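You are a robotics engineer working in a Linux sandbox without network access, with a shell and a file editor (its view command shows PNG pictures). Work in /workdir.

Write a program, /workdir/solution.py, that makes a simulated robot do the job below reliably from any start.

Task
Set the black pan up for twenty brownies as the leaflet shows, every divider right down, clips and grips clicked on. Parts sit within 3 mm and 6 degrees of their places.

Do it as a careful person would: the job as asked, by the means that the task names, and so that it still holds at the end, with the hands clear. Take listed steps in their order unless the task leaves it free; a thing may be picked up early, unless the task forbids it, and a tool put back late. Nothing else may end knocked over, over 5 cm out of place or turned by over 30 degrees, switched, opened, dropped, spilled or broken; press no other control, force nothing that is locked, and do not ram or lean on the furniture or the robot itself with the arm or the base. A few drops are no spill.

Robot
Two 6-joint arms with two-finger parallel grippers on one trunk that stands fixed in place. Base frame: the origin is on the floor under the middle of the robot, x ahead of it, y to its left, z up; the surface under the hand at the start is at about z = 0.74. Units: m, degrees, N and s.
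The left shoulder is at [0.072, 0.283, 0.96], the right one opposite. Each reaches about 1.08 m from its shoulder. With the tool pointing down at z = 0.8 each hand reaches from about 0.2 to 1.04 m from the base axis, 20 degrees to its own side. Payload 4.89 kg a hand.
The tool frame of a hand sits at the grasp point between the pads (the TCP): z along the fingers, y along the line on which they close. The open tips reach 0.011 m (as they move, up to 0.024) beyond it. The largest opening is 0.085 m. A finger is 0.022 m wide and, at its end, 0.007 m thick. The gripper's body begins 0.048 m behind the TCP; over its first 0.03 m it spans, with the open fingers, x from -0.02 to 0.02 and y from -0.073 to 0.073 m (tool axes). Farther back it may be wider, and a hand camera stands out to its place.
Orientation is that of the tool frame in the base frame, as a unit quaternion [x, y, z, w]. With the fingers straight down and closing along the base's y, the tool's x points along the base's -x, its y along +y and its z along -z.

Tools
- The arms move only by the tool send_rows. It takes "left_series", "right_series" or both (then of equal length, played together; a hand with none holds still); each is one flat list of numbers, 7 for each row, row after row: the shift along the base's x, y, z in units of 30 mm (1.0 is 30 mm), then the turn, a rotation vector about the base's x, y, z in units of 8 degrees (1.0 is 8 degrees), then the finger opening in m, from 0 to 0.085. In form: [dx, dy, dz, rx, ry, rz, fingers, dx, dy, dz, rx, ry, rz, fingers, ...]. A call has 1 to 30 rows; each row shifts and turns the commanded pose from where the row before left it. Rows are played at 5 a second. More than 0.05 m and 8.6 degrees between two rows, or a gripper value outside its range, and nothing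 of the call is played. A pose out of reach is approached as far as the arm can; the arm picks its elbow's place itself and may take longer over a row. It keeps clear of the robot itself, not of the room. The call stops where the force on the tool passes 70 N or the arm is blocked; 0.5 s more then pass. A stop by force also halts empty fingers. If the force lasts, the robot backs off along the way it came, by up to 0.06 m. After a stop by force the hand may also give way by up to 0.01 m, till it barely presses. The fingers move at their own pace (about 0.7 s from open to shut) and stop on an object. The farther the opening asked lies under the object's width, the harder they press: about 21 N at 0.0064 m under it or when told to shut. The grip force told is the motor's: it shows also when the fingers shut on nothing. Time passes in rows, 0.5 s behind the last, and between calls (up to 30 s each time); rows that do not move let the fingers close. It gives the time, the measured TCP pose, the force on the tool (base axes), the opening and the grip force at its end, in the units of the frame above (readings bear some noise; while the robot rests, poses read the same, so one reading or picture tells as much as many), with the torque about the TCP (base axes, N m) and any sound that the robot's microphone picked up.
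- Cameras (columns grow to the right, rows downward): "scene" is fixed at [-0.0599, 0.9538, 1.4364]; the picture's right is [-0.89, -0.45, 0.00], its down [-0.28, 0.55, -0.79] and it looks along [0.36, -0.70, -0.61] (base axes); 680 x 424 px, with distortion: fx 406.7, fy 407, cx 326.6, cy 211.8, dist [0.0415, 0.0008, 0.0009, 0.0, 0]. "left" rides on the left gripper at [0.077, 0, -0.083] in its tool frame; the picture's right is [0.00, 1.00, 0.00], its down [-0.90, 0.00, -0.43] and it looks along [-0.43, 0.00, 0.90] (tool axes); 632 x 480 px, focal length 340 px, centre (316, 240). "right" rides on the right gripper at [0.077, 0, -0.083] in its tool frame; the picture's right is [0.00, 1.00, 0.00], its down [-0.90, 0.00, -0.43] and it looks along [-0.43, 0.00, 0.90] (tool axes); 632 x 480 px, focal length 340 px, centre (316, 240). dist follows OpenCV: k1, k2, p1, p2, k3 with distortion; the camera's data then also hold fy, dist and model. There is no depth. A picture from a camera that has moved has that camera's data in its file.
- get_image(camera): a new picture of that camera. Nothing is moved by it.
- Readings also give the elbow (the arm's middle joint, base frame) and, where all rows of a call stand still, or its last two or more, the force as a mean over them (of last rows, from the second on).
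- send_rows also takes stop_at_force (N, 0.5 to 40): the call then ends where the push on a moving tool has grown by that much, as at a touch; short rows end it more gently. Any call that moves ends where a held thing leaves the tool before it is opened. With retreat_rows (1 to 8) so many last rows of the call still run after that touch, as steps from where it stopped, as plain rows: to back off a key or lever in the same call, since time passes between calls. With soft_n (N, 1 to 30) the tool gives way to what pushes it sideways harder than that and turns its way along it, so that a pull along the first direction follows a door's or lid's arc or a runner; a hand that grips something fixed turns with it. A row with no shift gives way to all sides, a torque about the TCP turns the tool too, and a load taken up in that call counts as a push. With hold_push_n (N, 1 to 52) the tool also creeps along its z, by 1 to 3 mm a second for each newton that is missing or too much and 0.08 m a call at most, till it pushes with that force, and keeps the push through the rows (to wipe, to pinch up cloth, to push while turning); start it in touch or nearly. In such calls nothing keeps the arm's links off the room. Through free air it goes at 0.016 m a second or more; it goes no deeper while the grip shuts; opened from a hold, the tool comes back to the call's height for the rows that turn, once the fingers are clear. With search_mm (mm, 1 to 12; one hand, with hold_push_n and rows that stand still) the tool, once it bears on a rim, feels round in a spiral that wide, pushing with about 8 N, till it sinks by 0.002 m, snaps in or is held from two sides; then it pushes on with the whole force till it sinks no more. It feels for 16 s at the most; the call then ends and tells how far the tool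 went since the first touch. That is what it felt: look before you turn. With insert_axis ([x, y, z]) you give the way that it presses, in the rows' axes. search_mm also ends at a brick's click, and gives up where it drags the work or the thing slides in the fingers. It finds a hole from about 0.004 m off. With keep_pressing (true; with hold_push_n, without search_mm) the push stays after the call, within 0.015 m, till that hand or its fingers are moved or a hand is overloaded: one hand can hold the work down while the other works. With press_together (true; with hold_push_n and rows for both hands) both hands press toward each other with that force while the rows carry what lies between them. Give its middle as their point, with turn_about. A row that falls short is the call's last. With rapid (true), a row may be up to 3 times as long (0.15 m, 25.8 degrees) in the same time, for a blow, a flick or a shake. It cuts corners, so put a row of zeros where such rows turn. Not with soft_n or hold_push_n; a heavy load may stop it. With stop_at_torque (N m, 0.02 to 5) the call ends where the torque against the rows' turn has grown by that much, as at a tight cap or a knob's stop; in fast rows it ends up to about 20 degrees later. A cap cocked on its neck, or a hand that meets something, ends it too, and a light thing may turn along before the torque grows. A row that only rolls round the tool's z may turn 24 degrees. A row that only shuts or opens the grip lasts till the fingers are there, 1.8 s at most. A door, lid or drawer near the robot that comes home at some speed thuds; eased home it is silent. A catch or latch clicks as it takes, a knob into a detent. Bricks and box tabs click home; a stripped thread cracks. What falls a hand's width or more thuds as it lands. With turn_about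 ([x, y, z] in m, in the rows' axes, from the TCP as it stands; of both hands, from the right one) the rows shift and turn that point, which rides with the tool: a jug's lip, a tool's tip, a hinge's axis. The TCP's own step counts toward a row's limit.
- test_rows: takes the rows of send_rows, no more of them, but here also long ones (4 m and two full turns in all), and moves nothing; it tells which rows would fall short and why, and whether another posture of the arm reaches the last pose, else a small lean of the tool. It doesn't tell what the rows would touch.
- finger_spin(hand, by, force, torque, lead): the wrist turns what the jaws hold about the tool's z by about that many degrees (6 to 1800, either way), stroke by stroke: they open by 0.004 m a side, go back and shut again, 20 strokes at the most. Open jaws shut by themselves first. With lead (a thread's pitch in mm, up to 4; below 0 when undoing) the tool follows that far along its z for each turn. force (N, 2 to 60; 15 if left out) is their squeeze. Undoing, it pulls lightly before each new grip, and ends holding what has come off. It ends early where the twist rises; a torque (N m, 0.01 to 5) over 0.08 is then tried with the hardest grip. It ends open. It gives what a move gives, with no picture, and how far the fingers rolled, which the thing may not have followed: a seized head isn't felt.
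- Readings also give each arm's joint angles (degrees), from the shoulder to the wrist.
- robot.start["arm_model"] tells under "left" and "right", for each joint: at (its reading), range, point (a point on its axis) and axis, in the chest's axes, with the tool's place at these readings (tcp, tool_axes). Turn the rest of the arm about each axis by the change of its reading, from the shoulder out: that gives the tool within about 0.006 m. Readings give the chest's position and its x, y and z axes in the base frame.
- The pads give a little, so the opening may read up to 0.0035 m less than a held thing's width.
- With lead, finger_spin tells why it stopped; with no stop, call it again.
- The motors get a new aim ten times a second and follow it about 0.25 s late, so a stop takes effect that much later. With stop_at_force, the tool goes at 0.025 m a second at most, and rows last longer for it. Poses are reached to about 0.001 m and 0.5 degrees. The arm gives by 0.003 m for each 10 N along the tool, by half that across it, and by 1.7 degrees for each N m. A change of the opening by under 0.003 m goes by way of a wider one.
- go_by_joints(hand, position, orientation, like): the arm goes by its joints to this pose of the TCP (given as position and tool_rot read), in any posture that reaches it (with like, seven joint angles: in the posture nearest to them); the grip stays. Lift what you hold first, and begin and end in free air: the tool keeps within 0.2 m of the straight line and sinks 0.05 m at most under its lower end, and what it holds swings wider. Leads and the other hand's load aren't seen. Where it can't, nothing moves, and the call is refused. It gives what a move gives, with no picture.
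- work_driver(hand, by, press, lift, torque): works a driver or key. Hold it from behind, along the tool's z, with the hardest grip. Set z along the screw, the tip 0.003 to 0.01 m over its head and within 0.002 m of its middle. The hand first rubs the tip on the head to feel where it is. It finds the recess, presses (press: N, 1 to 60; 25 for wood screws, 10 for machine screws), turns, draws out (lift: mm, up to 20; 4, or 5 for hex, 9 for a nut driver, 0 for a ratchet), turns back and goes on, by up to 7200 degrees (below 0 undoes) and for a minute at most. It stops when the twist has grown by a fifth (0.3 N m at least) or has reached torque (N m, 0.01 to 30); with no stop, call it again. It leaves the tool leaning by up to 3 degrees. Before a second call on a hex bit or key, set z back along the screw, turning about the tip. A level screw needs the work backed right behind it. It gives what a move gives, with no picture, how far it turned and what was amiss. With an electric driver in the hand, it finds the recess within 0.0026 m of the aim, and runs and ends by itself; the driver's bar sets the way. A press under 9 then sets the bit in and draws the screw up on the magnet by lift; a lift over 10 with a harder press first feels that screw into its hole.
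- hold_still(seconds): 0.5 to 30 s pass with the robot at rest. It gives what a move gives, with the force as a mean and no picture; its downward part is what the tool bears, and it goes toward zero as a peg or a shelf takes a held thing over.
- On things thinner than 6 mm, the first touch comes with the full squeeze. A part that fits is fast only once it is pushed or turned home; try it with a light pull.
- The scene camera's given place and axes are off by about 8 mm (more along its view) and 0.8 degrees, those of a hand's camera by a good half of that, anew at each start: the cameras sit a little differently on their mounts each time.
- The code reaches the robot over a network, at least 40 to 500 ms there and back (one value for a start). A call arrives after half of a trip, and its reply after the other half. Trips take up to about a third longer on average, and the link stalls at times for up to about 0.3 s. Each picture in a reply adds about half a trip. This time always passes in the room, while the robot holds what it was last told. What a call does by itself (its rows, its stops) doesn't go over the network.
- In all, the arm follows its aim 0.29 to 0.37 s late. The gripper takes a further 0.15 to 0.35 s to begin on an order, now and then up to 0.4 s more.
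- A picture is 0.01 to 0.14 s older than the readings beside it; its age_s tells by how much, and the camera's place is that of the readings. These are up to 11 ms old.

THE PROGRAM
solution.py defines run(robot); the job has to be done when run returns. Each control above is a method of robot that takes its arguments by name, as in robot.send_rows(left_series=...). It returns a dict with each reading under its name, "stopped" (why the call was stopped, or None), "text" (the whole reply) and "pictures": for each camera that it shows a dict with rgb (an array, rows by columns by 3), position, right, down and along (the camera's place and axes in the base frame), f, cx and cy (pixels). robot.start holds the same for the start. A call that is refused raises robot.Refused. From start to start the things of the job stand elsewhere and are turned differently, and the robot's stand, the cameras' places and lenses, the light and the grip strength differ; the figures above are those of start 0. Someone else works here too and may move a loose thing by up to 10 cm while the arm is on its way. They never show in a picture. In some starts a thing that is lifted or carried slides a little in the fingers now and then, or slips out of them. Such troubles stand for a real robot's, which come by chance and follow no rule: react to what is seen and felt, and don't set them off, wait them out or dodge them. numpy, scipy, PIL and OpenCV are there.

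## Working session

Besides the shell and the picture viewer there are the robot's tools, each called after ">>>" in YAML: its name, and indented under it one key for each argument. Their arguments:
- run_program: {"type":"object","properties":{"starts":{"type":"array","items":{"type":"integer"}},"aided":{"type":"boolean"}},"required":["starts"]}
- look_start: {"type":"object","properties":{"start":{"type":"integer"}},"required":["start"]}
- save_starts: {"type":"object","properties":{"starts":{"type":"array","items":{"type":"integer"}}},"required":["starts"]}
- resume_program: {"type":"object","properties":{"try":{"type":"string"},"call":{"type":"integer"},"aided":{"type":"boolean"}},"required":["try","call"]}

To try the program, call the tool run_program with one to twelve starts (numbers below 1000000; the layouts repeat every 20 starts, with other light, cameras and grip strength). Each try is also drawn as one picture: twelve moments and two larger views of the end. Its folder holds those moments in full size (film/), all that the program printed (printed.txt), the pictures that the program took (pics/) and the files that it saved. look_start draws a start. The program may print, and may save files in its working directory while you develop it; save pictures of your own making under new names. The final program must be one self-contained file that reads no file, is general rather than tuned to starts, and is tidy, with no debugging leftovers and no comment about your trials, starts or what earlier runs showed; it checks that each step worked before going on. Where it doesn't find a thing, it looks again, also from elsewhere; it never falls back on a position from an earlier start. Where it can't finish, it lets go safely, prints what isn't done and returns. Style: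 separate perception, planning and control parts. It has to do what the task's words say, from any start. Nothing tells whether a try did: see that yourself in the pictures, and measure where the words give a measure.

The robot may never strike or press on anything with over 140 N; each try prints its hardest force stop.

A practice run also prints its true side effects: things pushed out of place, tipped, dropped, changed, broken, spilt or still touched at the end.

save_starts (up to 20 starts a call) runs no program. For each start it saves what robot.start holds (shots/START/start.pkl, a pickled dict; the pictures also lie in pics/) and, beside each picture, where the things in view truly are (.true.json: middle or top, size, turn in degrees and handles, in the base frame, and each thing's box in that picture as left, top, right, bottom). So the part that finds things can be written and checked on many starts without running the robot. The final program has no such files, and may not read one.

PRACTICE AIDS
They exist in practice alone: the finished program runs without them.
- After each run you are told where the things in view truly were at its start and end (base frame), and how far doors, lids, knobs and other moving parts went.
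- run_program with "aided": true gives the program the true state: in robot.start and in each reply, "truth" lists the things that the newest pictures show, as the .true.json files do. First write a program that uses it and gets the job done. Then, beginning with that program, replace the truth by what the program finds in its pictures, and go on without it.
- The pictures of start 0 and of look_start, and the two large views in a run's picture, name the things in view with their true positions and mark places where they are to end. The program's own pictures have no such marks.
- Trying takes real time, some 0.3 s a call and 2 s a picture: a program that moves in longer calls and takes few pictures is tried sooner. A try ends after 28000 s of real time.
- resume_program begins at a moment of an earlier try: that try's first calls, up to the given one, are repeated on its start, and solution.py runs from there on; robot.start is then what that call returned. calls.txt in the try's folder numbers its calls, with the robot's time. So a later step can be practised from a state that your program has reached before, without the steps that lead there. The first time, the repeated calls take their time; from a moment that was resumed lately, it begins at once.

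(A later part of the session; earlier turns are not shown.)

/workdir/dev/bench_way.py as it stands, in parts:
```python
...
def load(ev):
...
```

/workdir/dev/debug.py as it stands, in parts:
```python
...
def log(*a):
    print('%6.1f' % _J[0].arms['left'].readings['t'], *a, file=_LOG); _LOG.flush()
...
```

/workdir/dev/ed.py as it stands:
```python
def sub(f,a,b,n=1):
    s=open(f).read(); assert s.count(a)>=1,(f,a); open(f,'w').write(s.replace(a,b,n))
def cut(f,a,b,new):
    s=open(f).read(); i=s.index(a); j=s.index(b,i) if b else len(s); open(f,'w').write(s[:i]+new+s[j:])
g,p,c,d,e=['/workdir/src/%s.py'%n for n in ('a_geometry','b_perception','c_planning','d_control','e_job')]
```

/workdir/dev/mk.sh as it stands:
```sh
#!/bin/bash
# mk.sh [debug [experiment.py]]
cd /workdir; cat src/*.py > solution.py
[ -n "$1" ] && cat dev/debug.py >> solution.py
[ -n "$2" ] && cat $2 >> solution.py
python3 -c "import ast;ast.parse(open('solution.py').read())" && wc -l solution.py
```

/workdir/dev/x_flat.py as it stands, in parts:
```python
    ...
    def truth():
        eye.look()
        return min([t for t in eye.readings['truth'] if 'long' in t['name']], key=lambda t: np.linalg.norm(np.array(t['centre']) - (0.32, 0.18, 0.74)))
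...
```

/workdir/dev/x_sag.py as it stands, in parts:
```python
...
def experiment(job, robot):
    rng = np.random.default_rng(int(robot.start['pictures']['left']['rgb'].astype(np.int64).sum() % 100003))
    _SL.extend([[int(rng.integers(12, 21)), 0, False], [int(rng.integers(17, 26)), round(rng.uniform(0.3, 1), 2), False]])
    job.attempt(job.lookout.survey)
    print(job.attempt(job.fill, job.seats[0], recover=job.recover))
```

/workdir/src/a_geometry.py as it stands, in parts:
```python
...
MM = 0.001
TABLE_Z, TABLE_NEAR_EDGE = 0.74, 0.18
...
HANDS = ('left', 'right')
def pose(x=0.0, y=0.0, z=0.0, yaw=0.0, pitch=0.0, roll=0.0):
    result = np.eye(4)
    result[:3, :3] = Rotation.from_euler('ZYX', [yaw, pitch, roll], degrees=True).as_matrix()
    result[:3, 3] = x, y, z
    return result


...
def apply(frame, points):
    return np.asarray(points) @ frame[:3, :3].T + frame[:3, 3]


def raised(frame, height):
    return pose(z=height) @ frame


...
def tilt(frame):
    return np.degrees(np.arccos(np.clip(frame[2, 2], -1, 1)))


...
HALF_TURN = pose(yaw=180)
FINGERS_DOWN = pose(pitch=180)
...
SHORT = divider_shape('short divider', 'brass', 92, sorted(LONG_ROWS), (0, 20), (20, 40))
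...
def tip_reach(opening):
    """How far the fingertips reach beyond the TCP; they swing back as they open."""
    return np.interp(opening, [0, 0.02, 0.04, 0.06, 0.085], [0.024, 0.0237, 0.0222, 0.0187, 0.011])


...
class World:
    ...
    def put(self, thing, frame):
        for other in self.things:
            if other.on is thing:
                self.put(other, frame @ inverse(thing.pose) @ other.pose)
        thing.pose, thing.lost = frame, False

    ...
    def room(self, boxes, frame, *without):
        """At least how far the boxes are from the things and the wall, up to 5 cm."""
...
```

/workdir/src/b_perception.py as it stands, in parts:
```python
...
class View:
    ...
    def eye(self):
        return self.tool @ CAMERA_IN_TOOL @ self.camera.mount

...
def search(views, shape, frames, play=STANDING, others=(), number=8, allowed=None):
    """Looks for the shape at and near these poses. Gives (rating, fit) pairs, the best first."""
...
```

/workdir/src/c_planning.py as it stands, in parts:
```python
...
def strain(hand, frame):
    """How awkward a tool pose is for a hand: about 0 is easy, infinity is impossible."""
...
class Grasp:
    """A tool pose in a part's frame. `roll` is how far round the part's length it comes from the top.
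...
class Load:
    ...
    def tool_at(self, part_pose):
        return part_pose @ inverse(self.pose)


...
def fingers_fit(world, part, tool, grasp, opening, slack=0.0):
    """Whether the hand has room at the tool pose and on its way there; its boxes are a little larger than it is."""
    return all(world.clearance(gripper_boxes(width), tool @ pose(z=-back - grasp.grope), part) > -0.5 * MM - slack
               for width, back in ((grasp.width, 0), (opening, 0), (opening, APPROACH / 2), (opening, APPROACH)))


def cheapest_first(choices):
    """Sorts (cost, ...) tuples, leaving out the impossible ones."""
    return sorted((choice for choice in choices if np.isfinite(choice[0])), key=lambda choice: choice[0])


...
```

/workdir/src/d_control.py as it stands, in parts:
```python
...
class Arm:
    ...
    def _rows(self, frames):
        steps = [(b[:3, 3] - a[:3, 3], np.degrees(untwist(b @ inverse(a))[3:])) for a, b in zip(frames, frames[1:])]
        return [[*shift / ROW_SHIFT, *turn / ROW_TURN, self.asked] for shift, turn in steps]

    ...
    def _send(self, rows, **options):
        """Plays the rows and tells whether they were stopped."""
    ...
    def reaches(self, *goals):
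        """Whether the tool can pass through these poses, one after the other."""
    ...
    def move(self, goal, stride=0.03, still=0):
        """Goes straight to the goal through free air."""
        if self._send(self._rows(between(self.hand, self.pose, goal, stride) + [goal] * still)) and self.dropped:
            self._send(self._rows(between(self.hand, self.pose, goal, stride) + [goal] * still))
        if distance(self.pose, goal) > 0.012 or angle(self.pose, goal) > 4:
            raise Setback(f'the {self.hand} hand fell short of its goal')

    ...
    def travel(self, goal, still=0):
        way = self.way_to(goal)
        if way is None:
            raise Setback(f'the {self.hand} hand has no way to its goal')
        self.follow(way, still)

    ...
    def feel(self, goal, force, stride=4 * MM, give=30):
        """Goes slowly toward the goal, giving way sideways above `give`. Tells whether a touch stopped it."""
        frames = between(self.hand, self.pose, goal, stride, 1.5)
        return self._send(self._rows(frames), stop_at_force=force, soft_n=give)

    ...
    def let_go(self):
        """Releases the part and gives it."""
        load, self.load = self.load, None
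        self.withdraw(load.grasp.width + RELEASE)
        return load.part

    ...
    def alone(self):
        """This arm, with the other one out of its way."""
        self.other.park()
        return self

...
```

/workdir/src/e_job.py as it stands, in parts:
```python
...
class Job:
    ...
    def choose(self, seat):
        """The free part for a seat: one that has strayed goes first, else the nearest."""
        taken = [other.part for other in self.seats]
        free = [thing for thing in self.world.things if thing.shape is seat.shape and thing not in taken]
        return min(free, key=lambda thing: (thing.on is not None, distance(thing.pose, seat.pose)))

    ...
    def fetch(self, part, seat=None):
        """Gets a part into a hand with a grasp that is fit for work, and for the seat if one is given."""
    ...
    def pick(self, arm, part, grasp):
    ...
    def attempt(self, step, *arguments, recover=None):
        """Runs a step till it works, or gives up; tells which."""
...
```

```bash
cd /workdir; grep -v "   pic \|correct pan\|correct insert\|settle\|correct holder" runs/051_start602/log.txt | awk '$1>1000' | cut -c1-190 | sed -n 1,100p; for s in 604 606 607; do echo == $s; grep -B7 "handed over" runs/051_start$s/log.txt | cut -c1-190; done
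```

```text
1001.0  pick right short divider [ 436.9 -152.   768.9] roll 0 at [55.2  0.  46.5] open 20 att [27.6 55.3  7.3 65.4]
1011.1     feel 5 False [-0.3  0.1  0.3 -0.2  0.3 -0.2] [0.1, 0.1, 0.0] [-0.01, 0.02, 0.0]
1012.6   held True 0.0019 22.2 [ 0.3  0.  -0.3  0.  -0.3  0. ] [-0.8, 0.9, 1.8]
1014.5     feel 15 False [-0.2 -0.4 -0.3  0.2  0.  -0.3] [-0.1, 0.0, -0.7] [0.01, 0.01, 0.05]
1031.6   inspect 0.91/298 [-0.1  0.   0.5  0.   1.   0. ] err [ 0.  -0.4 -0.7] yaw 0.1 tilt 0.9/1
1035.9   confirm pan 1.00/84 err [-0.2  0.6  2.3] yaw -0.3 tilt 0.0/0
1041.4     feel 4 True [-0.5 -0.3 -3.5 -0.   0.  -0.2] [-0.1, 0.6, 1.4] [0.02, 0.02, -0.05]
1041.4   slot_in True [ 0.4 -0.4 17.5  0.   0.   0.2] thud
1049.7     feel 6 True [-0.  -0.3 -3.7 -0.  -0.2 -0.3] [-0.7, -0.3, 0.9] [0.04, 0.01, -0.02]
1050.8   press True
1052.8   confirm short divider 0.93/127 err [-0.2 -0.4  0. ] yaw -0.4 tilt 0.0/0
1052.8 == fill short divider [69.  0.  3.]
1052.8   choices 272 272 0.4s
1052.8  pick right short divider [ 434.8 -206.1  768. ] roll 0 at [-0.   0.  46.5] open 20 att [ 0.   0.  11.6 57.4]
1063.6     feel 5 False [ 0.4 -0.   0.3 -0.1 -0.3  0. ] [0.7, -0.5, 0.1] [-0.03, -0.01, 0.0]
1065.0   held True 0.0019 21.9 [-0.4  0.  -0.3  0.   0.3  0. ] [0.8, 0.1, -0.1]
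1065.0   confirm holder 0.96/114 err [ 0.7 -0.2 -0. ] yaw -0.1 tilt 0.0/0
1067.0     feel 15 False [0.  0.1 0.2 0.  0.  0. ] [0.5, 0.1, -0.9] [-0.01, 0.0, 0.02]
1072.6 DROP short divider share 0.51 [458.2  45.5 877.5]
1072.6 SETBACK in fill injected drop
1072.6  find short divider
1088.6   spot short divider True 0.99/762 0.99/762 err [0.2 0.4 0.2] yaw 0.6 tilt 89.7/90 8s pics [105, 106, 107, 108, 109] index 6 (0.12, True) [460.2 -41.6 741.2]
1104.6 == fill short divider [69.  0.  3.]
1104.6   choices 6 0 0.1s
1104.6  pick left short divider [460.2 -41.6 741.2] roll 270 at [-66.3  23.7  20. ] open 58 att [ 14.1 -26.4 -53.9  82.6]
1114.6     feel 5 False [ 0.5  0.2 -0.3 -0.1  0.1  0.3] [-0.3, -0.3, 0.7] [0.02, -0.04, 0.01]
1117.5     feel 3 False [ 0.1 -0.5 -0.6  0.1 -0.4  0.2] [0.9, -0.3, 0.2] [0.01, 0.0, -0.02]
1119.7   held True 0.0401 16.9 [-0.1  0.  -2.9  0.   0.4  0. ] [-1.8, 0.3, 7.1]
1121.6     feel 15 False [0.6 1.  2.7 0.  0.  0. ] [0.1, -0.2, -0.4] [0.03, 0.05, 0.0]
1121.6  hand_over [-45.8   5.7 -11.6  16.3] [ 35.8  -5.8  18.8 -56. ] at [-6.2  0.  45.7]
1124.1 SETBACK in move the short divider slipped out of the fingers
1124.1  find short divider
1149.3   spot short divider True 0.99/916 0.99/915 err [ 0.7 -0.1  0.5] yaw 0.0 tilt 88.6/90 13s pics [111, 112, 113, 114, 115, 116] index 6 (0.12, True) [435.7 -31.1 741.5]
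1167.7 == fill short divider [69.  0.  3.]
1167.7   choices 20 0 0.1s
1167.7  pick left short divider [435.7 -31.1 741.5] roll 270 at [-66.3  23.7  20. ] open 58 att [  8.  -28.9 -54.4  72.8]
1175.6     feel 5 False [ 0.3  0.1  0.2  0.  -0.1 -0.2] [0.2, -0.2, -0.2] [0.02, 0.04, 0.02]
1178.7     feel 3 False [-0.3 -0.2 -0.5 -0.3  0.5 -0.1] [-0.8, -0.3, 0.5] [-0.03, 0.03, 0.0]
1180.9   held True 0.0395 16.2 [ 0.3  0.  -3.   0.  -0.5  0. ] [-2.5, 1.1, 8.6]
1182.8     feel 15 False [ 0.8 -0.3  3.3  0.3  0.1 -0.2] [-1.2, 0.0, 0.5] [-0.02, 0.03, 0.01]
1182.8  hand_over [-45.9   6.6 -11.5  15.8] [ 35.8  -5.8  18.8 -56. ] at [-6.2  0.  45.7]
1184.8 SETBACK in move the short divider slipped out of the fingers
1184.8  find short divider
1206.8   spot short divider True 0.99/873 0.99/873 err [0.4 0.6 0.5] yaw 0.4 tilt 89.0/90 15s pics [118, 119, 120, 121, 122] index 6 (0.12, True) [405.4 -45.4 741.5]
1222.8 == fill short divider [69.  0.  3.]
1222.8   choices 12 0 0.1s
1222.8  pick left short divider [405.4 -45.4 741.5] roll 270 at [-11.1  23.7  20. ] open 58 att [  9.6 -28.3 -52.5  73.2]
1232.5     feel 5 False [-0.1 -0.2  0.3 -0.1  0.4  0.1] [0.1, 0.9, 0.5] [0.0, -0.04, 0.0]
1235.4     feel 3 False [ 0.1  0.1 -0.5  0.1 -0.1 -0. ] [-0.1, -0.6, 2.7] [0.12, 0.02, 0.0]
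1237.6   held True 0.0399 16.4 [-0.1  0.  -3.   0.   0.1  0. ] [-5.3, 2.8, 10.7]
1239.6     feel 15 False [ 1.  -0.3  4.3  0.4  0.2 -0.1] [0.0, -0.6, -0.8] [0.0, -0.03, -0.01]
1239.6  hand_over [-47.    3.9 -12.6   7.5] [ 42.6  -3.9  12.2 -47.2] at [36.8  0.  46.5]
1241.6 SETBACK in move the short divider slipped out of the fingers
1241.6  find short divider
1266.5   spot short divider True 0.99/1020 0.99/1019 err [0.1 0.2 0.5] yaw 0.2 tilt 88.9/90 10s pics [124, 125, 126, 127, 128, 129] index 6 (0.12, True) [368.1 -44.8 741.5]
1284.6 == fill short divider [69.  0.  3.]
1284.6   choices 32 0 0.1s
1284.6  pick left short divider [368.1 -44.8 741.5] roll 270 at [-66.3  23.7  20. ] open 58 att [ 11.3 -27.7 -61.8  86.3]
1294.3     feel 5 False [-0.1 -0.2  0.6 -0.  -0.3 -0.3] [-0.2, -0.2, 0.0] [0.0, -0.01, -0.03]
1297.0     feel 3 False [ 0.6  0.  -0.6 -0.3  0.2 -0.1] [-1.0, 0.0, 2.1] [0.07, 0.05, 0.08]
1298.5   held True 0.0404 17.0 [-0.6  0.  -2.9  0.  -0.2  0. ] [-3.9, 1.4, 9.8]
1300.5     feel 15 False [ 0.7 -0.5  3.6  0.4 -0.  -0.2] [0.7, 0.0, -1.0] [0.03, 0.02, 0.01]
1300.5  hand_over [-45.9   6.3 -11.5  16. ] [ 35.8  -5.8  18.8 -56. ] at [-6.2  0.  45.7]
1302.4 SETBACK in move the short divider slipped out of the fingers
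1302.4  find short divider
1303.2     STOPPED left stopped in row 1 (left hand): the held thing left the tool; the commanded pose is now the measured one
1325.3   spot short divider True 0.99/947 0.99/947 err [0.4 0.7 0.3] yaw 0.1 tilt 89.8/90 8s pics [131, 132, 133, 134, 135] index 6 (0.12, True) [345.4 -57.3 741.3]
1340.8 == fill short divider [69.  0.  3.]
1340.8   choices 24 0 0.1s
1345.1  pick right short divider [345.4 -57.3 741.3] roll 270 at [-62.5  23.7  20. ] open 58 att [-18.4  23.9  35.3   1.8]
1356.0     feel 5 False [ 0.9 -0.4 -0.5 -0.4 -0.2  0.3] [-0.1, 0.6, 0.6] [0.01, -0.01, 0.02]
1359.0     feel 3 False [-0.1  0.8 -0.1 -0.1 -0.1 -0.2] [-0.6, 0.5, -0.1] [0.0, -0.01, -0.04]
1361.5   held True 0.0401 16.2 [ 0.1  0.  -3.4  0.   0.1  0. ] [-1.9, 1.3, 10.8]
1363.5     feel 15 False [-0.8 -0.5  4.   0.1  0.1  0.3] [0.1, -0.5, -0.7] [-0.01, 0.01, 0.0]
1363.5  hand_over [ 27.8  -7.3  18.5 123.8] [-46.3   8.  -12.2  26.3] at [12.  -0.  43.3]
1367.7 SETBACK in move the short divider slipped out of the fingers
1367.7  find short divider
1385.8   spot short divider True 0.87/930 0.87/930 err [ 0.7 -0.2  1.4] yaw -0.1 tilt 95.9/95 8s pics [137, 138, 139, 140, 141] index 6 (0.12, True) [384.7 -68.2 756.4]
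1402.3 == fill short divider [69.  0.  3.]
1402.3   choices 44 0 0.1s
1406.8  pick right short divider [384.7 -68.2 756.4] roll 270 at [-66.3  23.7  20. ] open 58 att [ 20.7   8.6  10.6 -93.6]
1416.5     feel 5 False [ 0.4 -0.4 -0.2  0.1 -0.2  0.1] [0.9, -0.5, 0.0] [-0.01, -0.02, -0.03]
1419.4     feel 3 False [-0.5 -0.1  0.   0.1  0.3  0. ] [0.0, 0.1, 0.1] [-0.04, 0.0, -0.02]
1421.4   held True 0.0402 16.5 [ 0.5  0.  -3.5 -0.  -0.3  0. ] [0.5, 0.0, -0.2]
1423.3     feel 15 False [ 0.1 -0.3 -0.   0.   0.   0. ] [0.6, 0.6, -0.6] [-0.01, -0.04, -0.01]
1423.3  hand_over [45.8 -5.7 10.7 -6. ] [-35.8   5.8 -16.9 -20.3] at [-6.2  0.  45.7]
1440.3     feel 5 False [ 0.4  0.1  0.4 -0.1 -0.2  0.1] [0.6, -0.5, -0.4] [-0.04, -0.03, 0.03]
1441.9   held True 0.0019 21.8 [-0.4  0.  -0.4 -0.   0.2  0. ] [1.5, 1.0, 0.3]
1463.6   inspect 0.87/278 [ 0.3 -0.   0.   0.   0.   0. ] err [-0.  -0.4  0.5] yaw 0.2 tilt 0.2/0
1468.1   confirm pan 0.99/107 err [-0.1  0.6  2.4] yaw -0.3 tilt 0.0/0
1474.8     feel 4 True [ 0.6  0.2 -3.7 -0.2 -0.1  0.3] [0.3, 0.3, 1.4] [-0.06, 0.0, 0.01]
1474.8   slot_in True [-0.5 -0.2 17.7 -0.1  0.1 -0.4] thud
1483.7     feel 6 True [ 0.4  0.6 -3.7  0.2 -0.1 -0.3] [0.2, -0.1, 2.2] [-0.01, 0.0, -0.01]
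1484.8   press True
1488.4   confirm short divider 0.91/143 err [0.9 0.2 0. ] yaw -0.5 tilt 0.0/0
1488.4 RSS 401 CPU 176
== 604
 285.4     feel 3 False [ 0.4 -0.   0.5  0.2  0.2  0.2] [-0.5, 0.6, 0.7] [-0.01, 0.01, 0.01]
 288.9   held True 0.0401 38.9 [-0.4  0.  -4.   0.  -0.2  0. ] [-0.3, -0.6, -0.4]
 291.0     feel 15 False [-0.1 -0.2  0.3  0.   0.   0. ] [-0.8, -0.2, -1.2] [0.02, -0.02, 0.03]
 291.0  hand_over [28.4  7.3 20.4 16.9] [-45.6  -7.7 -14.8   0.2] at [-12.    0.   40.8]
 307.3     settle 1.6s [-0.6  0.4  0.3 -0.  -0.  -0. ]
 309.1     feel 5 True [ -0.4   0.1 -24.7  -0.2  -0.    0. ] [0.6, 1.4, 0.1] [0.04, -0.04, 0.01]
 309.1   held False 0.0204 0.4 None [0.6, 1.4, 0.1]
 314.2 SETBACK in hand_over the long divider could not be handed over
== 606
 789.9     feel 3 False [-0.6 -0.4  0.8 -0.1 -0.2  0. ] [0.8, -0.6, -0.4] [0.05, 0.0, 0.04]
 792.2   held True 0.0399 15.7 [ 0.6  0.  -4.3 -0.   0.2 -0. ] [-0.1, -0.6, 0.1]
 794.4     feel 15 False [-0.3  0.   0.9  0.   0.   0. ] [-0.2, 0.6, -0.8] [-0.02, -0.04, -0.04]
 794.4  hand_over [ 47.   -4.2  13.9 -19.1] [-42.6   3.9 -13.  -22. ] at [36.8 -0.  46.5]
 810.2     settle 1.5s [ 0.2  0.3 -0.2 -0.1  0.1 -0.2]
 813.1     feel 5 False [-0.7 -0.1  1.6  0.1  0.4  0.2] [-0.5, 0.2, 0.2] [-0.02, 0.0, -0.03]
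 814.6   held False 0.0001 21.5 None [0.3, 1.1, -0.8]
 820.2 SETBACK in hand_over the short divider could not be handed over
== 607
 792.0     feel 3 False [ 0.2 -0.6  0.6 -0.2 -0.1 -0.1] [-0.4, -0.1, 0.3] [-0.03, -0.04, 0.01]
 793.6   held True 0.0399 29.4 [-0.2  0.  -4.1 -0.   0.1  0. ] [-0.3, -0.7, 0.7]
 795.6     feel 15 False [-0.2 -0.   0.6  0.   0.   0. ] [0.0, 0.1, -0.6] [-0.02, -0.01, -0.02]
 795.6  hand_over [ 47.   -4.2  13.9 -19.1] [-42.6   3.9 -13.  -22. ] at [36.8 -0.  46.5]
 811.9     settle 3.7s [-0.7 -0.2 -0.1  0.4  0.  -0. ]
 814.0     feel 5 True [  0.3  -0.4 -15.2  -0.4  -0.3  -0.2] [0.1, 0.5, 0.6] [0.0, 0.01, 0.01]
 814.0   held False 0.0205 0.0 None [0.1, 0.5, 0.6]
 818.6 SETBACK in hand_over the short divider could not be handed over
```

```bash
cd /workdir; python3 - <<'E'
import re,glob,os
rows=[]
for f in sorted(glob.glob('runs/*/log.txt')):
    if int(f[5:8])<27: continue
    L=open(f).read().split('\n')
    for i,l in enumerate(L):
        m=re.search(r'pick (\w+) (long|short) divider \[(.*?)\] roll (90|270) at \[(.*?)\]',l)
        if not m: continue
        z=float(m.group(3).split()[2]); at=float(m.group(5).split()[0]); held=None; out='ok'
        for k in L[i+1:i+25]:
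            h=re.search(r'held (\w+) ([\d.]+) ([\d.]+) (\[.*?\]|None) (\[.*\])',k)
            if h and held is None: held=(h.group(2),h.group(3),h.group(5))
            if 'SETBACK' in k: out=k.split('SETBACK')[1][:60]; break
            if 'inspect' in k: break
        rows.append((z<743,f[5:-8],m.group(2),at,held,out))
for r in sorted(rows,key=lambda r:r[0]): print(*r)
E
```

```text
False 027_start2 short 47.9 ('0.0398', '17.5', '[-0.4, 0.1, 3.3]') ok
False 027_start7 short 47.9 ('0.0401', '22.6', '[-0.4, -0.3, 2.9]') ok
False 036_start22 short -47.9 ('0.0399', '28.7', '[-0.7, 0.5, -0.4]') ok
False 037_start51 short -47.9 ('0.0398', '26.6', '[-0.2, 0.2, 0.1]') ok
False 037_start52 short -47.9 ('0.04', '21.4', '[-0.5, 0.3, 0.2]') ok
False 037_start53 long -57.1 ('0.0395', '20.1', '[0.3, 0.0, -0.3]') ok
False 037_start53 short -47.9 ('0.0335', '1.0', '[-0.9, 2.1, 4.4]')  in lose the short divider is not where it was
False 037_start53 short -47.9 ('0.0337', '1.4', '[0.3, 2.9, 4.1]')  in lose the short divider is not where it was
False 037_start53 short -47.9 ('0.0337', '0.6', '[-1.2, 1.3, 5.1]')  in lose the short divider is not where it was
False 037_start53 short -66.3 ('0.0396', '20.2', '[-1.6, 1.9, 5.5]')  in hand_over the short divider could not be handed over
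False 038_start53 long 57.1 ('0.0398', '26.5', '[-0.9, -1.0, 8.7]') ok
False 038_start57 long -57.1 ('0.04', '29.7', '[0.1, -0.4, 0.1]') ok
False 051_start600 long 80.1 ('0.0401', '20.7', '[-0.3, 0.1, 1.1]') ok
False 051_start600 long 57.1 ('0.0401', '20.6', '[0.8, -0.1, -0.3]') ok
False 051_start600 short 84.7 ('0.0398', '20.7', '[0.3, -0.2, 0.4]') ok
False 051_start600 short 66.3 ('0.0402', '21.0', '[0.5, -0.2, 0.0]')  in move the short divider slipped out of the fingers
False 051_start600 short 66.3 ('0.0401', '20.9', '[0.3, 0.1, 1.1]') ok
False 051_start601 long -57.1 ('0.0399', '27.1', '[-0.3, -0.6, 0.1]') ok
False 051_start601 short -66.3 ('0.04', '27.2', '[-0.2, 0.4, 0.4]') ok
False 051_start602 long 57.1 ('0.0399', '16.3', '[-0.5, 0.4, 0.3]') ok
False 051_start602 short -66.3 ('0.0402', '16.5', '[0.5, 0.0, -0.2]') ok
False 051_start603 long -57.1 ('0.0398', '21.4', '[-0.1, -0.1, -0.2]') ok
False 051_start603 short -84.7 ('0.0399', '20.8', '[-0.7, -0.1, -0.2]') ok
False 051_start603 short -66.3 ('0.0399', '20.9', '[0.1, -0.2, -0.6]') ok
False 051_start604 long 57.9 ('0.0401', '38.9', '[-0.3, -0.6, -0.4]')  in hand_over the long divider could not be handed over
False 051_start604 short 62.5 ('0.0398', '38.9', '[0.3, -0.8, -0.5]') ok
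False 051_start604 short 66.3 ('0.0402', '38.7', '[3.3, 1.4, 7.3]') ok
False 051_start604 short -66.3 ('0.04', '39.0', '[-0.3, -0.3, -0.4]') ok
False 051_start605 short -66.3 ('0.0403', '24.4', '[0.2, -0.4, 1.2]') ok
False 051_start606 long 80.1 ('0.0401', '18.5', '[0.1, 0.3, -0.4]') ok
False 051_start606 short -11.1 ('0.0399', '15.7', '[-0.1, -0.6, 0.1]')  in hand_over the short divider could not be handed over
False 051_start607 short -84.7 ('0.0399', '29.8', '[0.6, -0.5, 0.4]') ok
False 051_start607 short -11.1 ('0.0399', '29.4', '[-0.3, -0.7, 0.7]')  in hand_over the short divider could not be handed over
False 051_start608 long 103.1 ('0.0401', '31.3', '[0.4, 3.4, 3.9]') ok
False 051_start608 short -84.7 ('0.04', '32.2', '[0.0, -0.3, 0.4]') ok
False 051_start608 short 66.3 ('0.0371', '2.2', '[-6.7, 2.9, 6.3]')  in feel the short divider slipped out of the fingers
False 051_start608 short 66.3 ('0.0401', '32.2', '[-1.2, -6.5, 1.9]') ok
False 051_start609 long -57.9 ('0.0403', '27.5', '[0.6, -0.6, -0.2]') ok
False 051_start609 long 57.9 ('0.0402', '26.9', '[-0.1, -0.4, 0.1]') ok
False 051_start610 long -80.1 ('0.0401', '25.2', '[-0.4, -0.3, 0.4]') ok
False 051_start610 short 62.5 ('0.0397', '25.7', '[0.2, 0.6, -0.3]') ok
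False 051_start610 short 66.3 ('0.0333', '4.2', '[2.1, 0.1, 6.6]')  in lose the short divider is not where it was
False 051_start610 short -84.7 ('0.0398', '25.7', '[0.6, 0.0, 0.4]') ok
False 051_start611 short 66.3 ('0.0399', '23.7', '[-0.1, -1.0, -0.2]') ok
True 037_start50 short -44.1 ('0.034', '7.7', '[1.4, -1.7, 10.1]')  in lose the short divider is not where it was
True 037_start50 short -44.1 ('0.0328', '0.0', '[0.0, -0.3, 0.6]')  in lose the short divider is not where it was
True 037_start50 short 47.9 ('0.0341', '6.6', '[4.1, -1.0, 12.0]')  in lose the short divider is not where it was
True 037_start50 short 47.9 ('0.0331', '0.8', '[0.2, 0.1, 4.7]')  in lose the short divider is not where it was
True 037_start50 short -44.1 ('0.0342', '4.8', '[1.5, 0.3, 9.6]')  in lose the short divider is not where it was
True 037_start50 short -44.1 ('0.0335', '0.2', '[0.1, 1.2, 2.8]')  in lose the short divider is not where it was
True 037_start50 short -11.1 ('0.0397', '28.1', '[-2.8, 0.5, 7.4]') ok
True 038_start50 short -84.7 ('0.0397', '25.0', '[-1.3, 0.5, 1.9]')  in move the short divider slipped out of the fingers
True 038_start50 short -66.3 ('0.0401', '22.2', '[-1.5, 0.4, 8.2]') ok
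True 038_start53 short -66.3 ('0.04', '20.6', '[-1.3, 1.6, 7.6]')  in move the short divider slipped out of the fingers
True 038_start53 short -66.3 ('0.0401', '22.9', '[-1.3, 1.1, 10.9]')  in move the short divider slipped out of the fingers
True 038_start53 short -66.3 ('0.0399', '19.9', '[-1.8, 1.4, 7.2]') ok
True 051_start601 short 84.7 ('0.0401', '27.6', '[-1.3, -0.1, 2.5]') ok
True 051_start602 short -66.3 ('0.0401', '16.9', '[-1.8, 0.3, 7.1]')  in move the short divider slipped out of the fingers
True 051_start602 short -66.3 ('0.0395', '16.2', '[-2.5, 1.1, 8.6]')  in move the short divider slipped out of the fingers
True 051_start602 short -11.1 ('0.0399', '16.4', '[-5.3, 2.8, 10.7]')  in move the short divider slipped out of the fingers
True 051_start602 short -66.3 ('0.0404', '17.0', '[-3.9, 1.4, 9.8]')  in move the short divider slipped out of the fingers
True 051_start602 short -62.5 ('0.0401', '16.2', '[-1.9, 1.3, 10.8]')  in move the short divider slipped out of the fingers
True 051_start604 long 57.1 ('0.0401', '38.9', '[-3.7, -0.1, 8.6]') ok
True 051_start606 short -66.3 ('0.0401', '15.2', '[1.1, -1.5, 8.1]') ok
True 051_start607 short -66.3 ('0.0396', '22.9', '[0.2, -2.7, 7.4]') ok
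```

```bash
cd /workdir; cat dev/x_flat.py; for d in runs/02[2-6]*; do [ -f $d/solution.py ] && grep -q "x_flat\|lean" $d/printed.txt 2>/dev/null && { echo $d; head -30 $d/printed.txt; }; done; grep -h "TRY\|flat" runs/02[2-6]*/log.txt | head -40
```

```text
def experiment(job, robot):
    arm, eye = job.arms['left'], job.arms['right']
    def truth():
        eye.look()
        return min([t for t in eye.readings['truth'] if 'long' in t['name']], key=lambda t: np.linalg.norm(np.array(t['centre']) - (0.32, 0.18, 0.74)))
    R = arm.readings
    arm.asked = 0.05
    arm.move(pose(0.35, 0.18, 0.95) @ FINGERS_DOWN)
    eye.move(raised(eye.pose, 0.05)); eye.move(viewpoint(np.array([0.36, 0.17, 0.745]), 70, 50, 0.3))
    for at, lean, roll, extra in [(46, 0, 0, 0), (69, 0, 0, 0), (46, 0, -1, 3), (46, 0, 0, 5), (46, 20, 0, 0), (46, 35, 0, 0), (46, 35, -1, 2), (46, 50, 0, 0), (46, 50, -1, 2), (104, 0, 0, 0), (115, 0, 0, 0)]:
        t = truth(); yaw = wrap(t['yaw'], 180)
        if t['centre'][1] > 0.192: break
        tool = pose(*t['centre'][:2], 0.741 + 0.011 * np.sin(np.radians(lean)), yaw) @ pose(at * MM + 0.011 * np.cos(np.radians(lean)) * (lean > 0) * -1, roll=roll) @ pose(pitch=-lean) @ FINGERS_DOWN @ pose(z=-tip_reach(0.04))
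        arm.asked = 0.048
        arm.move(raised(tool, 0.03)); arm.settle(raised(tool, 0.008))
        arm.feel(raised(tool, -0.007), 3, stride=MM)
        if extra: arm._send(arm._rows([arm.pose, raised(arm.pose, -extra * MM)]))
        log('TRIAL', at, lean, roll, extra, 'touch %.1f' % ((arm.pose[2, 3] - tool[2, 3]) * 1000), R['left_wrist_force'], _e(inverse(tool) @ arm.pose))
        for ask in (37, 33.6):
            arm.grip(ask * MM); t2 = truth()
            log('TRIAL   ask', ask, 'open %.1f' % (arm.opening * 1000), R['left_finger_force'], 'z %.1f' % ((arm.pose[2, 3] - tool[2, 3]) * 1000), R['left_wrist_force'], R['left_ft_torque'], t2['centre'], t2['tilt'], t2['foot_top_z'], _N[0])
            if arm.opening < 0.0392: break
        P = arm.pose; arm._send(arm._rows(between('left', P, raised(P, 0.02), 0.005))); t2 = truth()
        log('TRIAL   lifted %.1f' % (arm.opening * 1000), R['left_finger_force'], t2['centre'], t2['tilt'])
        arm.feel(raised(P, 0.003), 3); arm.grip(0.05); arm.move(raised(arm.pose, 0.06))
```

```bash
cd /workdir; cat > dev/x_flat2.py <<'E'

def flat_grasps(shape, lean0, corner_at):
    out = []
    for roll, s, sign, flip in itertools.product((90, 270), (1, -1), (1, -1), (0, 180)):
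        lean = sign * lean0
        top = pose(*shape.middle) @ pose(roll=roll) @ pose(0, 0, MM)
        depth = 2 * MM - 11 * MM * abs(np.sin(np.radians(lean)))
        frame = top @ pose(z=-depth, yaw=flip, pitch=lean) @ FINGERS_DOWN @ pose(z=-tip_reach(0.04))
        corner = apply(frame, [-np.sign(lean) * 11 * MM, 0, tip_reach(0.04)])
        frame = pose(s * corner_at * MM - corner[0]) @ frame
        g = Grasp(frame, 0.04, 0.058, roll, 0, 3.5 * MM)
        g.outward = np.sign(frame[0, 2]) * s      # +1: fingers point toward the near end
        out.append(g)
    return out
def experiment(job, robot):
    job.attempt(job.lookout.survey); w = job.world
    part = job.choose(job.seats[4]); arm = job.fetch(part)
    spots = [pose(x, y, TABLE_Z + 0.012, 90) @ pose(roll=35) for x in np.arange(0.36, 0.6, 0.03) for y in np.arange(-0.1, 0.45, 0.03)]
    spots = [f for f in spots if w.room(SHORT.boxes, f, part) > 0.045]
    fr = min((f @ t for f in spots for t in (np.eye(4), HALF_TURN)), key=lambda f: strain(arm.hand, arm.load.tool_at(f)))
    arm.travel(raised(arm.load.tool_at(fr), 0.03)); arm.move(arm.load.tool_at(fr)); arm.let_go().lost = True
    for lean, at, out in TRIALS:
        job.attempt(job.lookout.find, part)
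        C = [(strain(h, part.pose @ g.frame), h, g) for g in flat_grasps(SHORT, lean, at) for h in HANDS
             if (part.pose @ g.frame)[2, 2] < 0 and g.outward == out and fingers_fit(w, part, part.pose @ g.frame, g, g.opening)]
        C = [c for c in cheapest_first(C) if job.arms[c[1]].alone().reaches(raised(part.pose @ c[2].frame, 0.1), part.pose @ c[2].frame)]
        if not C: log('TRIAL', lean, at, out, 'no way', part.middle * 1000, tilt(part.pose)); continue
        _, h, g = C[0]; arm = job.arms[h].alone(); stage = 'pick'; R = arm.readings
        try:
            job.pick(arm, part, g); t0 = R['t']; down = raised(arm.pose, -0.02); p0 = part.pose
            stage = 'lift'; arm.move(raised(arm.pose, 0.06), 0.025)
            stage = 'hold'; arm._send(arm._rows([arm.pose] * 16))
            job.robot.get_image(camera='scene'); tr = min([t for t in job.robot.get_image(camera=h)['truth'] if 'short' in t['name']] or [dict(centre=[0, 0, 0], foot_top_z=0)], key=lambda t: np.linalg.norm(t['centre'] - part.middle))
            log('   held at', (tr['centre'] - part.middle) * 1000, tr['foot_top_z'])
            P = arm.pose; stage = 'swing'; arm.move(P @ pose(roll=25), 0.025); arm.move(P @ pose(roll=-25), 0.025); arm.move(P, 0.025)
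            stage = 'hold2'; arm._send(arm._rows([arm.pose] * 26))
            log('TRIAL', lean, at, out, h, 'OK %.1f' % (arm.opening * 1000), R[h + '_finger_force'], 'z %.1f' % (p0[2, 3] * 1000))
            arm.feel(raised(down, 0.004), 3); arm.let_go()
        except Setback as e:
            log('TRIAL', lean, at, out, h, 'FAILED in', stage, e)
        part.lost = True
TRIALS = [(30, 10, 1), (45, 10, 1), (53, 10, 1), (30, 56, -1), (45, 56, -1), (53, 56, -1), (45, 30, -1), (45, 30, 1), (20, 10, 1), (45, 10, -1), (53, 10, -1), (30, 10, -1)]
E
dev/mk.sh d dev/x_flat2.py
```

```text
1989 solution.py
```

>>> run_program:
  starts: [602]
  aided: true

```text
start 602: the program ran to its end; ended at 95 s after 55 calls; force stops 0; side effects: dp cross0 is still touched; picture: runs/052_start602/film.png
truly, at the start (base frame, m): square-cornered baking pan middle [0.467, 0.15, 0.768], turned -95.0 degrees; lifting insert middle [0.464, 0.493, 0.78], turned 80.0 degrees; long divider middle [0.465, -0.218, 0.768], turned -111.0 degrees; long divider middle [0.495, -0.23, 0.768], turned -111.0 degrees; long divider middle [0.526, -0.242, 0.768], turned -111.0 degrees; short divider middle [0.341, -0.171, 0.768], turned -111.0 degrees; short divider middle [0.372, -0.183, 0.768], turned -111.0 degrees; short divider middle [0.403, -0.194, 0.768], turned -111.0 degrees; short divider middle [0.434, -0.206, 0.768], turned -111.0 degrees; rim clip middle [0.263, 0.217, 0.748], turned -179.0 degrees; handle grip middle [0.29, 0.354, 0.749], turned -16.0 degrees; rim clip middle [0.245, 0.165, 0.748], turned -18.0 degrees; handle grip middle [0.259, 0.043, 0.749], turned 160.0 degrees; leaflet middle [0.732, 0.064, 0.873], turned -82.0 degrees; strip holder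 middle [0.434, -0.206, 0.751], turned -111.0 degrees
truly, at the end (base frame, m): square-cornered baking pan middle [0.467, 0.15, 0.768], turned -95.0 degrees; lifting insert middle [0.464, 0.493, 0.78], turned 80.0 degrees; long divider middle [0.465, -0.218, 0.768], turned -111.0 degrees; long divider middle [0.495, -0.23, 0.768], turned -111.0 degrees; long divider middle [0.526, -0.242, 0.768], turned -111.0 degrees; short divider middle [0.341, -0.171, 0.788], turned -111.0 degrees; short divider middle [0.372, -0.183, 0.768], turned -111.0 degrees; short divider middle [0.403, -0.194, 0.768], turned -111.0 degrees; short divider middle [0.434, -0.206, 0.768], turned -111.0 degrees; rim clip middle [0.263, 0.217, 0.748], turned -179.0 degrees; handle grip middle [0.29, 0.354, 0.749], turned -16.0 degrees; rim clip middle [0.245, 0.165, 0.748], turned -18.0 degrees; handle grip middle [0.259, 0.043, 0.749], turned 160.0 degrees; strip holder middle [0.434, -0.206, 0.751], turned -111.0 degrees; leaflet middle [0.732, 0.064, 0.873], turned -82.0 degrees
Traceback (most recent call last):
  File "solution.py", line 1944, in run
    try: job.run() if 'experiment' not in globals() else experiment(job, robot)
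                                                         ~~~~~~~~~~^^^^^^^^^^^^
  File "solution.py", line 1967, in experiment
    fr = min((f @ t for f in spots for t in (np.eye(4), HALF_TURN)), key=lambda f: strain(arm.hand, arm.load.tool_at(f)))
ValueError: min() iterable argument is empty
```

```bash
cd /workdir; python3 - <<'E'
exec(open('/workdir/dev/ed.py').read())
f='dev/x_flat2.py'
sub(f,"    part = job.choose(job.seats[4])","    job.attempt(job.fill, job.seats[0], recover=job.recover)\n    part = job.choose(job.seats[4])")
sub(f,"pose(x, y, TABLE_Z + 0.012, 90) @ pose(roll=35) for x in np.arange(0.36, 0.6, 0.03) for y in np.arange(-0.1, 0.45, 0.03)]","pose(0.5, 0.5, TABLE_Z + 0.012, yaw) @ pose(roll=r) for yaw in (0, 45, 135) for r in (30, -30)]")
E
dev/mk.sh d dev/x_flat2.py
```

```text
1990 solution.py
```

>>> run_program:
  starts: [602]
  aided: true

```text
start 602: the program ran to its end; ended at 238 s after 143 calls; force stops 0; side effects: dp cross1 is still touched; picture: runs/053_start602/film.png
truly, at the start (base frame, m): square-cornered baking pan middle [0.467, 0.15, 0.768], turned -95.0 degrees; lifting insert middle [0.464, 0.493, 0.78], turned 80.0 degrees; long divider middle [0.465, -0.218, 0.768], turned -111.0 degrees; long divider middle [0.495, -0.23, 0.768], turned -111.0 degrees; long divider middle [0.526, -0.242, 0.768], turned -111.0 degrees; short divider middle [0.341, -0.171, 0.768], turned -111.0 degrees; short divider middle [0.372, -0.183, 0.768], turned -111.0 degrees; short divider middle [0.403, -0.194, 0.768], turned -111.0 degrees; short divider middle [0.434, -0.206, 0.768], turned -111.0 degrees; rim clip middle [0.263, 0.217, 0.748], turned -179.0 degrees; handle grip middle [0.29, 0.354, 0.749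], turned -16.0 degrees; rim clip middle [0.245, 0.165, 0.748], turned -18.0 degrees; handle grip middle [0.259, 0.043, 0.749], turned 160.0 degrees; leaflet middle [0.732, 0.064, 0.873], turned -82.0 degrees; strip holder middle [0.434, -0.206, 0.751], turned -111.0 degrees
truly, at the end (base frame, m): square-cornered baking pan middle [0.467, 0.15, 0.768], turned -95.0 degrees; lifting insert middle [0.466, 0.149, 0.787], turned 85.0 degrees; long divider middle [0.465, -0.218, 0.768], turned -111.0 degrees; long divider middle [0.495, -0.23, 0.768], turned -111.0 degrees; long divider middle [0.526, -0.242, 0.768], turned -111.0 degrees; short divider middle [0.498, 0.49, 0.818], turned -180.0 degrees; short divider middle [0.403, -0.194, 0.768], turned -111.0 degrees; short divider middle [0.434, -0.206, 0.768], turned -111.0 degrees; rim clip middle [0.263, 0.217, 0.748], turned -179.0 degrees; handle grip middle [0.29, 0.354, 0.749], turned -16.0 degrees; rim clip middle [0.245, 0.165, 0.748], turned -18.0 degrees; handle grip middle [0.259, 0.043, 0.749], turned 160.0 degrees
Traceback (most recent call last):
  File "solution.py", line 1944, in run
    try: job.run() if 'experiment' not in globals() else experiment(job, robot)
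                                                         ~~~~~~~~~~^^^^^^^^^^^^
  File "solution.py", line 1981, in experiment
    job.robot.get_image(camera='scene'); tr = min([t for t in job.robot.get_image(camera=h)['truth'] if 'short' in t['name']] or [dict(centre=[0, 0, 0], foot_top_z=0)], key=lambda t: np.linalg.norm(t['centre'] - part.middle))
    ^^^^^^^^^
AttributeError: 'Job' object has no attribute 'robot'
```

```bash
cd /workdir; grep "TRIAL\|held\|spot short\|SETBACK\|Trace\|Error" runs/053_start602/log.txt | cut -c1-200
```

```text
  94.2   held True 0.0034 23.2 [ 0.5  0.   0.4  0.  -0.  -0. ] [0.5, -0.1, 0.0]
 171.2   held True 0.002 21.6 [ 0.1  0.  -0.4  0.   0.1  0. ] [-0.6, 0.5, -0.9]
 210.5   spot short divider True 1.00/975 1.00/976 err [0.2 0.4 0.2] yaw 0.4 tilt 90.6/90 8s pics [19, 20, 21, 22, 23] index 9 (0.12, True) [499.2 490.4 741.2]
 231.2   held True 0.0401 16.3 [ 0.1  0.  -2.5 -0.  -0.2 -0. ] [0.1, -2.9, 9.9]
 238.2 Traceback (most recent call last):
AttributeError: 'Job' object has no attribute 'robot'
```

```bash
cd /workdir; python3 - <<'E'
exec(open('/workdir/dev/ed.py').read())
f='dev/x_flat2.py'
sub(f,"job.robot.get_image(camera='scene'); tr = min([t for t in job.robot.get_image(camera=h)['truth'] if 'short' in t['name']] or [dict(centre=[0, 0, 0], foot_top_z=0)], key=lambda t: np.linalg.norm(t['centre'] - part.middle))","tr = truth(h)")
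sub(f,"    for lean, at, out in TRIALS:\n        job.attempt(job.lookout.find, part)\n","""    def truth(cam):
        L = [t for t in robot.get_image(camera=cam)['truth'] if 'short' in t['name'] and t['centre'][1] > 0.2]
        L = L or [t for t in robot.get_image(camera='scene')['truth'] if 'short' in t['name'] and t['centre'][1] > 0.2]
        return L[0] if L else dict(centre=[0, 0, 0], foot_top_z=0, tilt=0)
    h = arm.hand
    for lean, at, out in TRIALS:
        job.arms[h].asked = 0.085; job.arms[h].move(raised(job.arms[h].pose, max(0.001, 0.86 - job.arms[h].pose[2, 3])))
        tr = truth(h); log('   truth', tr)
        if abs(tr['tilt'] - 90) < 3: w.put(part, pose(*tr['centre'][:2], 0.741, tr['yaw'], roll=90) @ pose(*-SHORT.middle))
        else: job.attempt(job.lookout.find, part)
""")
E
dev/mk.sh d dev/x_flat2.py
```

```text
1998 solution.py
```

>>> run_program:
  starts: [602]
  aided: true

```text
start 602: the program ran to its end; ended at 679 s after 388 calls; force stops 0; side effects: none; picture: runs/054_start602/film.png
truly, at the start (base frame, m): square-cornered baking pan middle [0.467, 0.15, 0.768], turned -95.0 degrees; lifting insert middle [0.464, 0.493, 0.78], turned 80.0 degrees; long divider middle [0.465, -0.218, 0.768], turned -111.0 degrees; long divider middle [0.495, -0.23, 0.768], turned -111.0 degrees; long divider middle [0.526, -0.242, 0.768], turned -111.0 degrees; short divider middle [0.341, -0.171, 0.768], turned -111.0 degrees; short divider middle [0.372, -0.183, 0.768], turned -111.0 degrees; short divider middle [0.403, -0.194, 0.768], turned -111.0 degrees; short divider middle [0.434, -0.206, 0.768], turned -111.0 degrees; rim clip middle [0.263, 0.217, 0.748], turned -179.0 degrees; handle grip middle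 [0.29, 0.354, 0.749], turned -16.0 degrees; rim clip middle [0.245, 0.165, 0.748], turned -18.0 degrees; handle grip middle [0.259, 0.043, 0.749], turned 160.0 degrees; leaflet middle [0.732, 0.064, 0.873], turned -82.0 degrees; strip holder middle [0.434, -0.206, 0.751], turned -111.0 degrees
truly, at the end (base frame, m): square-cornered baking pan middle [0.469, 0.155, 0.768], turned -96.0 degrees; lifting insert middle [0.469, 0.155, 0.787], turned 84.0 degrees; long divider middle [0.465, -0.218, 0.768], turned -111.0 degrees; long divider middle [0.495, -0.23, 0.768], turned -111.0 degrees; long divider middle [0.526, -0.242, 0.768], turned -111.0 degrees; short divider middle [0.486, 0.488, 0.741], turned -178.0 degrees; short divider middle [0.403, -0.194, 0.768], turned -111.0 degrees; short divider middle [0.434, -0.206, 0.768], turned -111.0 degrees; rim clip middle [0.263, 0.217, 0.748], turned -179.0 degrees; handle grip middle [0.29, 0.354, 0.749], turned -16.0 degrees; rim clip middle [0.245, 0.165, 0.748], turned -18.0 degrees; handle grip middle [0.259, 0.043, 0.749], turned 160.0 degrees
Setback: the insert is not where it was
```

```bash
cd /workdir; grep "TRIAL\|held\|spot short\|SETBACK\|Trace\|Error\|truth" runs/054_start602/log.txt | cut -c1-220
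```

```text
  96.4   held False 0.0 22.4 None [-0.2, -0.5, -0.1]
  96.4 SETBACK in lose the insert is not where it was
 140.9   held True 0.003 23.5 [ 0.2  0.   0.9  0.  -0.3 -0. ] [0.2, 0.9, -0.1]
 221.0   held True 0.0021 22.0 [-0.7  0.  -0.3  0.  -0.1  0. ] [0.2, -0.9, 0.1]
 237.8    truth {'name': 'short divider', 'centre': [0.5, 0.483, 0.741], 'size': [0.184, 0.002, 0.04], 'yaw': -179.0, 'tilt': 90, 'foot_top_z': [0.74, 0.742]}
 260.2   held True 0.0398 16.1 [ 0.   0.  -2.9  0.  -0.1 -0. ] [0.6, -1.5, 9.2]
 267.1    held at [-0.6 -0.2 -2.6] [0.817, 0.819]
 278.3 TRIAL 30 10 1 left OK 39.8 16.4 z 760.8
 286.9    truth {'name': 'short divider', 'centre': [0.499, 0.484, 0.741], 'size': [0.184, 0.002, 0.04], 'yaw': -179.0, 'tilt': 90, 'foot_top_z': [0.74, 0.742]}
 298.4   held True 0.0399 16.6 [-0.5  0.  -3.5  0.  -0.   0. ] [1.6, 0.0, 10.0]
 305.4    held at [-1.1 -0.3 -2.7] [0.817, 0.819]
 316.5 TRIAL 45 10 1 left OK 39.9 16.4 z 760.1
 325.7    truth {'name': 'short divider', 'centre': [0.498, 0.484, 0.741], 'size': [0.184, 0.002, 0.04], 'yaw': -179.0, 'tilt': 90, 'foot_top_z': [0.74, 0.742]}
 336.1   held True 0.0399 16.6 [ 0.1  0.  -3.  -0.   0.3  0. ] [-0.9, 0.6, 6.6]
 343.1    held at [-1.3 -0.1 -1.9] [0.818, 0.82]
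 354.9 TRIAL 53 10 1 left OK 39.9 16.7 z 761.2
 363.5    truth {'name': 'short divider', 'centre': [0.497, 0.484, 0.741], 'size': [0.184, 0.002, 0.04], 'yaw': -179.0, 'tilt': 90, 'foot_top_z': [0.74, 0.742]}
 376.0   held True 0.0399 16.2 [-0.3  0.  -2.8  0.  -0.1 -0. ] [0.0, -1.2, 8.9]
 382.9    held at [-0.9 -0.1 -2.5] [0.816, 0.819]
 394.1 TRIAL 30 56 -1 left OK 39.9 16.2 z 760.3
 403.2    truth {'name': 'short divider', 'centre': [0.497, 0.484, 0.741], 'size': [0.184, 0.002, 0.04], 'yaw': -179.0, 'tilt': 90, 'foot_top_z': [0.74, 0.742]}
 419.2   held True 0.0399 16.3 [ 0.3  0.  -2.8 -0.  -0.2  0. ] [2.9, -0.3, 9.4]
 426.2    held at [-1.7  0.3 -1.9] [0.816, 0.818]
 437.4 TRIAL 45 56 -1 left OK 39.9 16.4 z 760.0
 446.0    truth {'name': 'short divider', 'centre': [0.495, 0.484, 0.741], 'size': [0.184, 0.002, 0.04], 'yaw': -179.0, 'tilt': 90, 'foot_top_z': [0.74, 0.742]}
 446.0 TRIAL 53 56 -1 no way [495. 484. 741.] 89.99999999999999
 447.0    truth {'name': 'short divider', 'centre': [0.495, 0.484, 0.741], 'size': [0.184, 0.002, 0.04], 'yaw': -179.0, 'tilt': 90, 'foot_top_z': [0.74, 0.742]}
 462.5   held True 0.0401 16.9 [-1.7  0.  -3.7  0.   0.2  0. ] [1.2, 0.2, 5.9]
 469.4    held at [-0.7 -0.4 -1.5] [0.818, 0.82]
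 480.6 TRIAL 45 30 -1 left OK 40.1 16.6 z 760.4
 489.1    truth {'name': 'short divider', 'centre': [0.494, 0.484, 0.741], 'size': [0.184, 0.002, 0.04], 'yaw': -179.0, 'tilt': 90, 'foot_top_z': [0.74, 0.742]}
 501.4   held True 0.0401 16.8 [ 0.   0.  -2.6  0.  -0.   0. ] [1.9, -1.4, 6.0]
 508.3    held at [-1.  -0.2 -2.4] [0.817, 0.819]
 519.5 TRIAL 45 30 1 left OK 40.1 16.9 z 760.9
 528.0    truth {'name': 'short divider', 'centre': [0.492, 0.484, 0.741], 'size': [0.184, 0.002, 0.04], 'yaw': -179.0, 'tilt': 90, 'foot_top_z': [0.74, 0.742]}
 539.4   held True 0.0399 16.1 [ 0.1  0.  -2.6 -0.   0.2  0. ] [0.7, -3.7, 9.9]
 546.4    held at [-0.   0.7 -2.8] [0.816, 0.82]
 557.3 TRIAL 20 10 1 left OK 39.9 16.5 z 760.5
 566.3    truth {'name': 'short divider', 'centre': [0.491, 0.485, 0.741], 'size': [0.184, 0.002, 0.04], 'yaw': -179.0, 'tilt': 90, 'foot_top_z': [0.74, 0.742]}
 576.4   held True 0.0396 16.7 [ 0.5  0.  -2.3 -0.   0.1 -0. ] [0.8, -0.9, 13.0]
 583.4    held at [-0.7  0.  -1.7] [0.815, 0.818]
 594.5 TRIAL 45 10 -1 left OK 39.6 15.8 z 758.9
 603.4    truth {'name': 'short divider', 'centre': [0.489, 0.486, 0.741], 'size': [0.184, 0.002, 0.04], 'yaw': -178.0, 'tilt': 90, 'foot_top_z': [0.74, 0.742]}
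 613.5   held True 0.0403 16.4 [ 0.1  0.  -2.8  0.   0.4 -0. ] [2.7, -0.2, 6.7]
 620.4    held at [-0.2  0.1 -1.8] [0.817, 0.819]
 632.2 TRIAL 53 10 -1 left OK 40.3 16.2 z 760.6
 640.7    truth {'name': 'short divider', 'centre': [0.488, 0.488, 0.741], 'size': [0.184, 0.002, 0.04], 'yaw': -178.0, 'tilt': 90, 'foot_top_z': [0.74, 0.742]}
 653.6   held True 0.0402 16.0 [-0.4  0.  -3.2  0.  -0.1 -0. ] [1.1, -0.8, 12.2]
 660.6    held at [-1.9 -0.1 -2.4] [0.815, 0.818]
 671.9 TRIAL 30 10 -1 left OK 40.2 15.4 z 759.7
```

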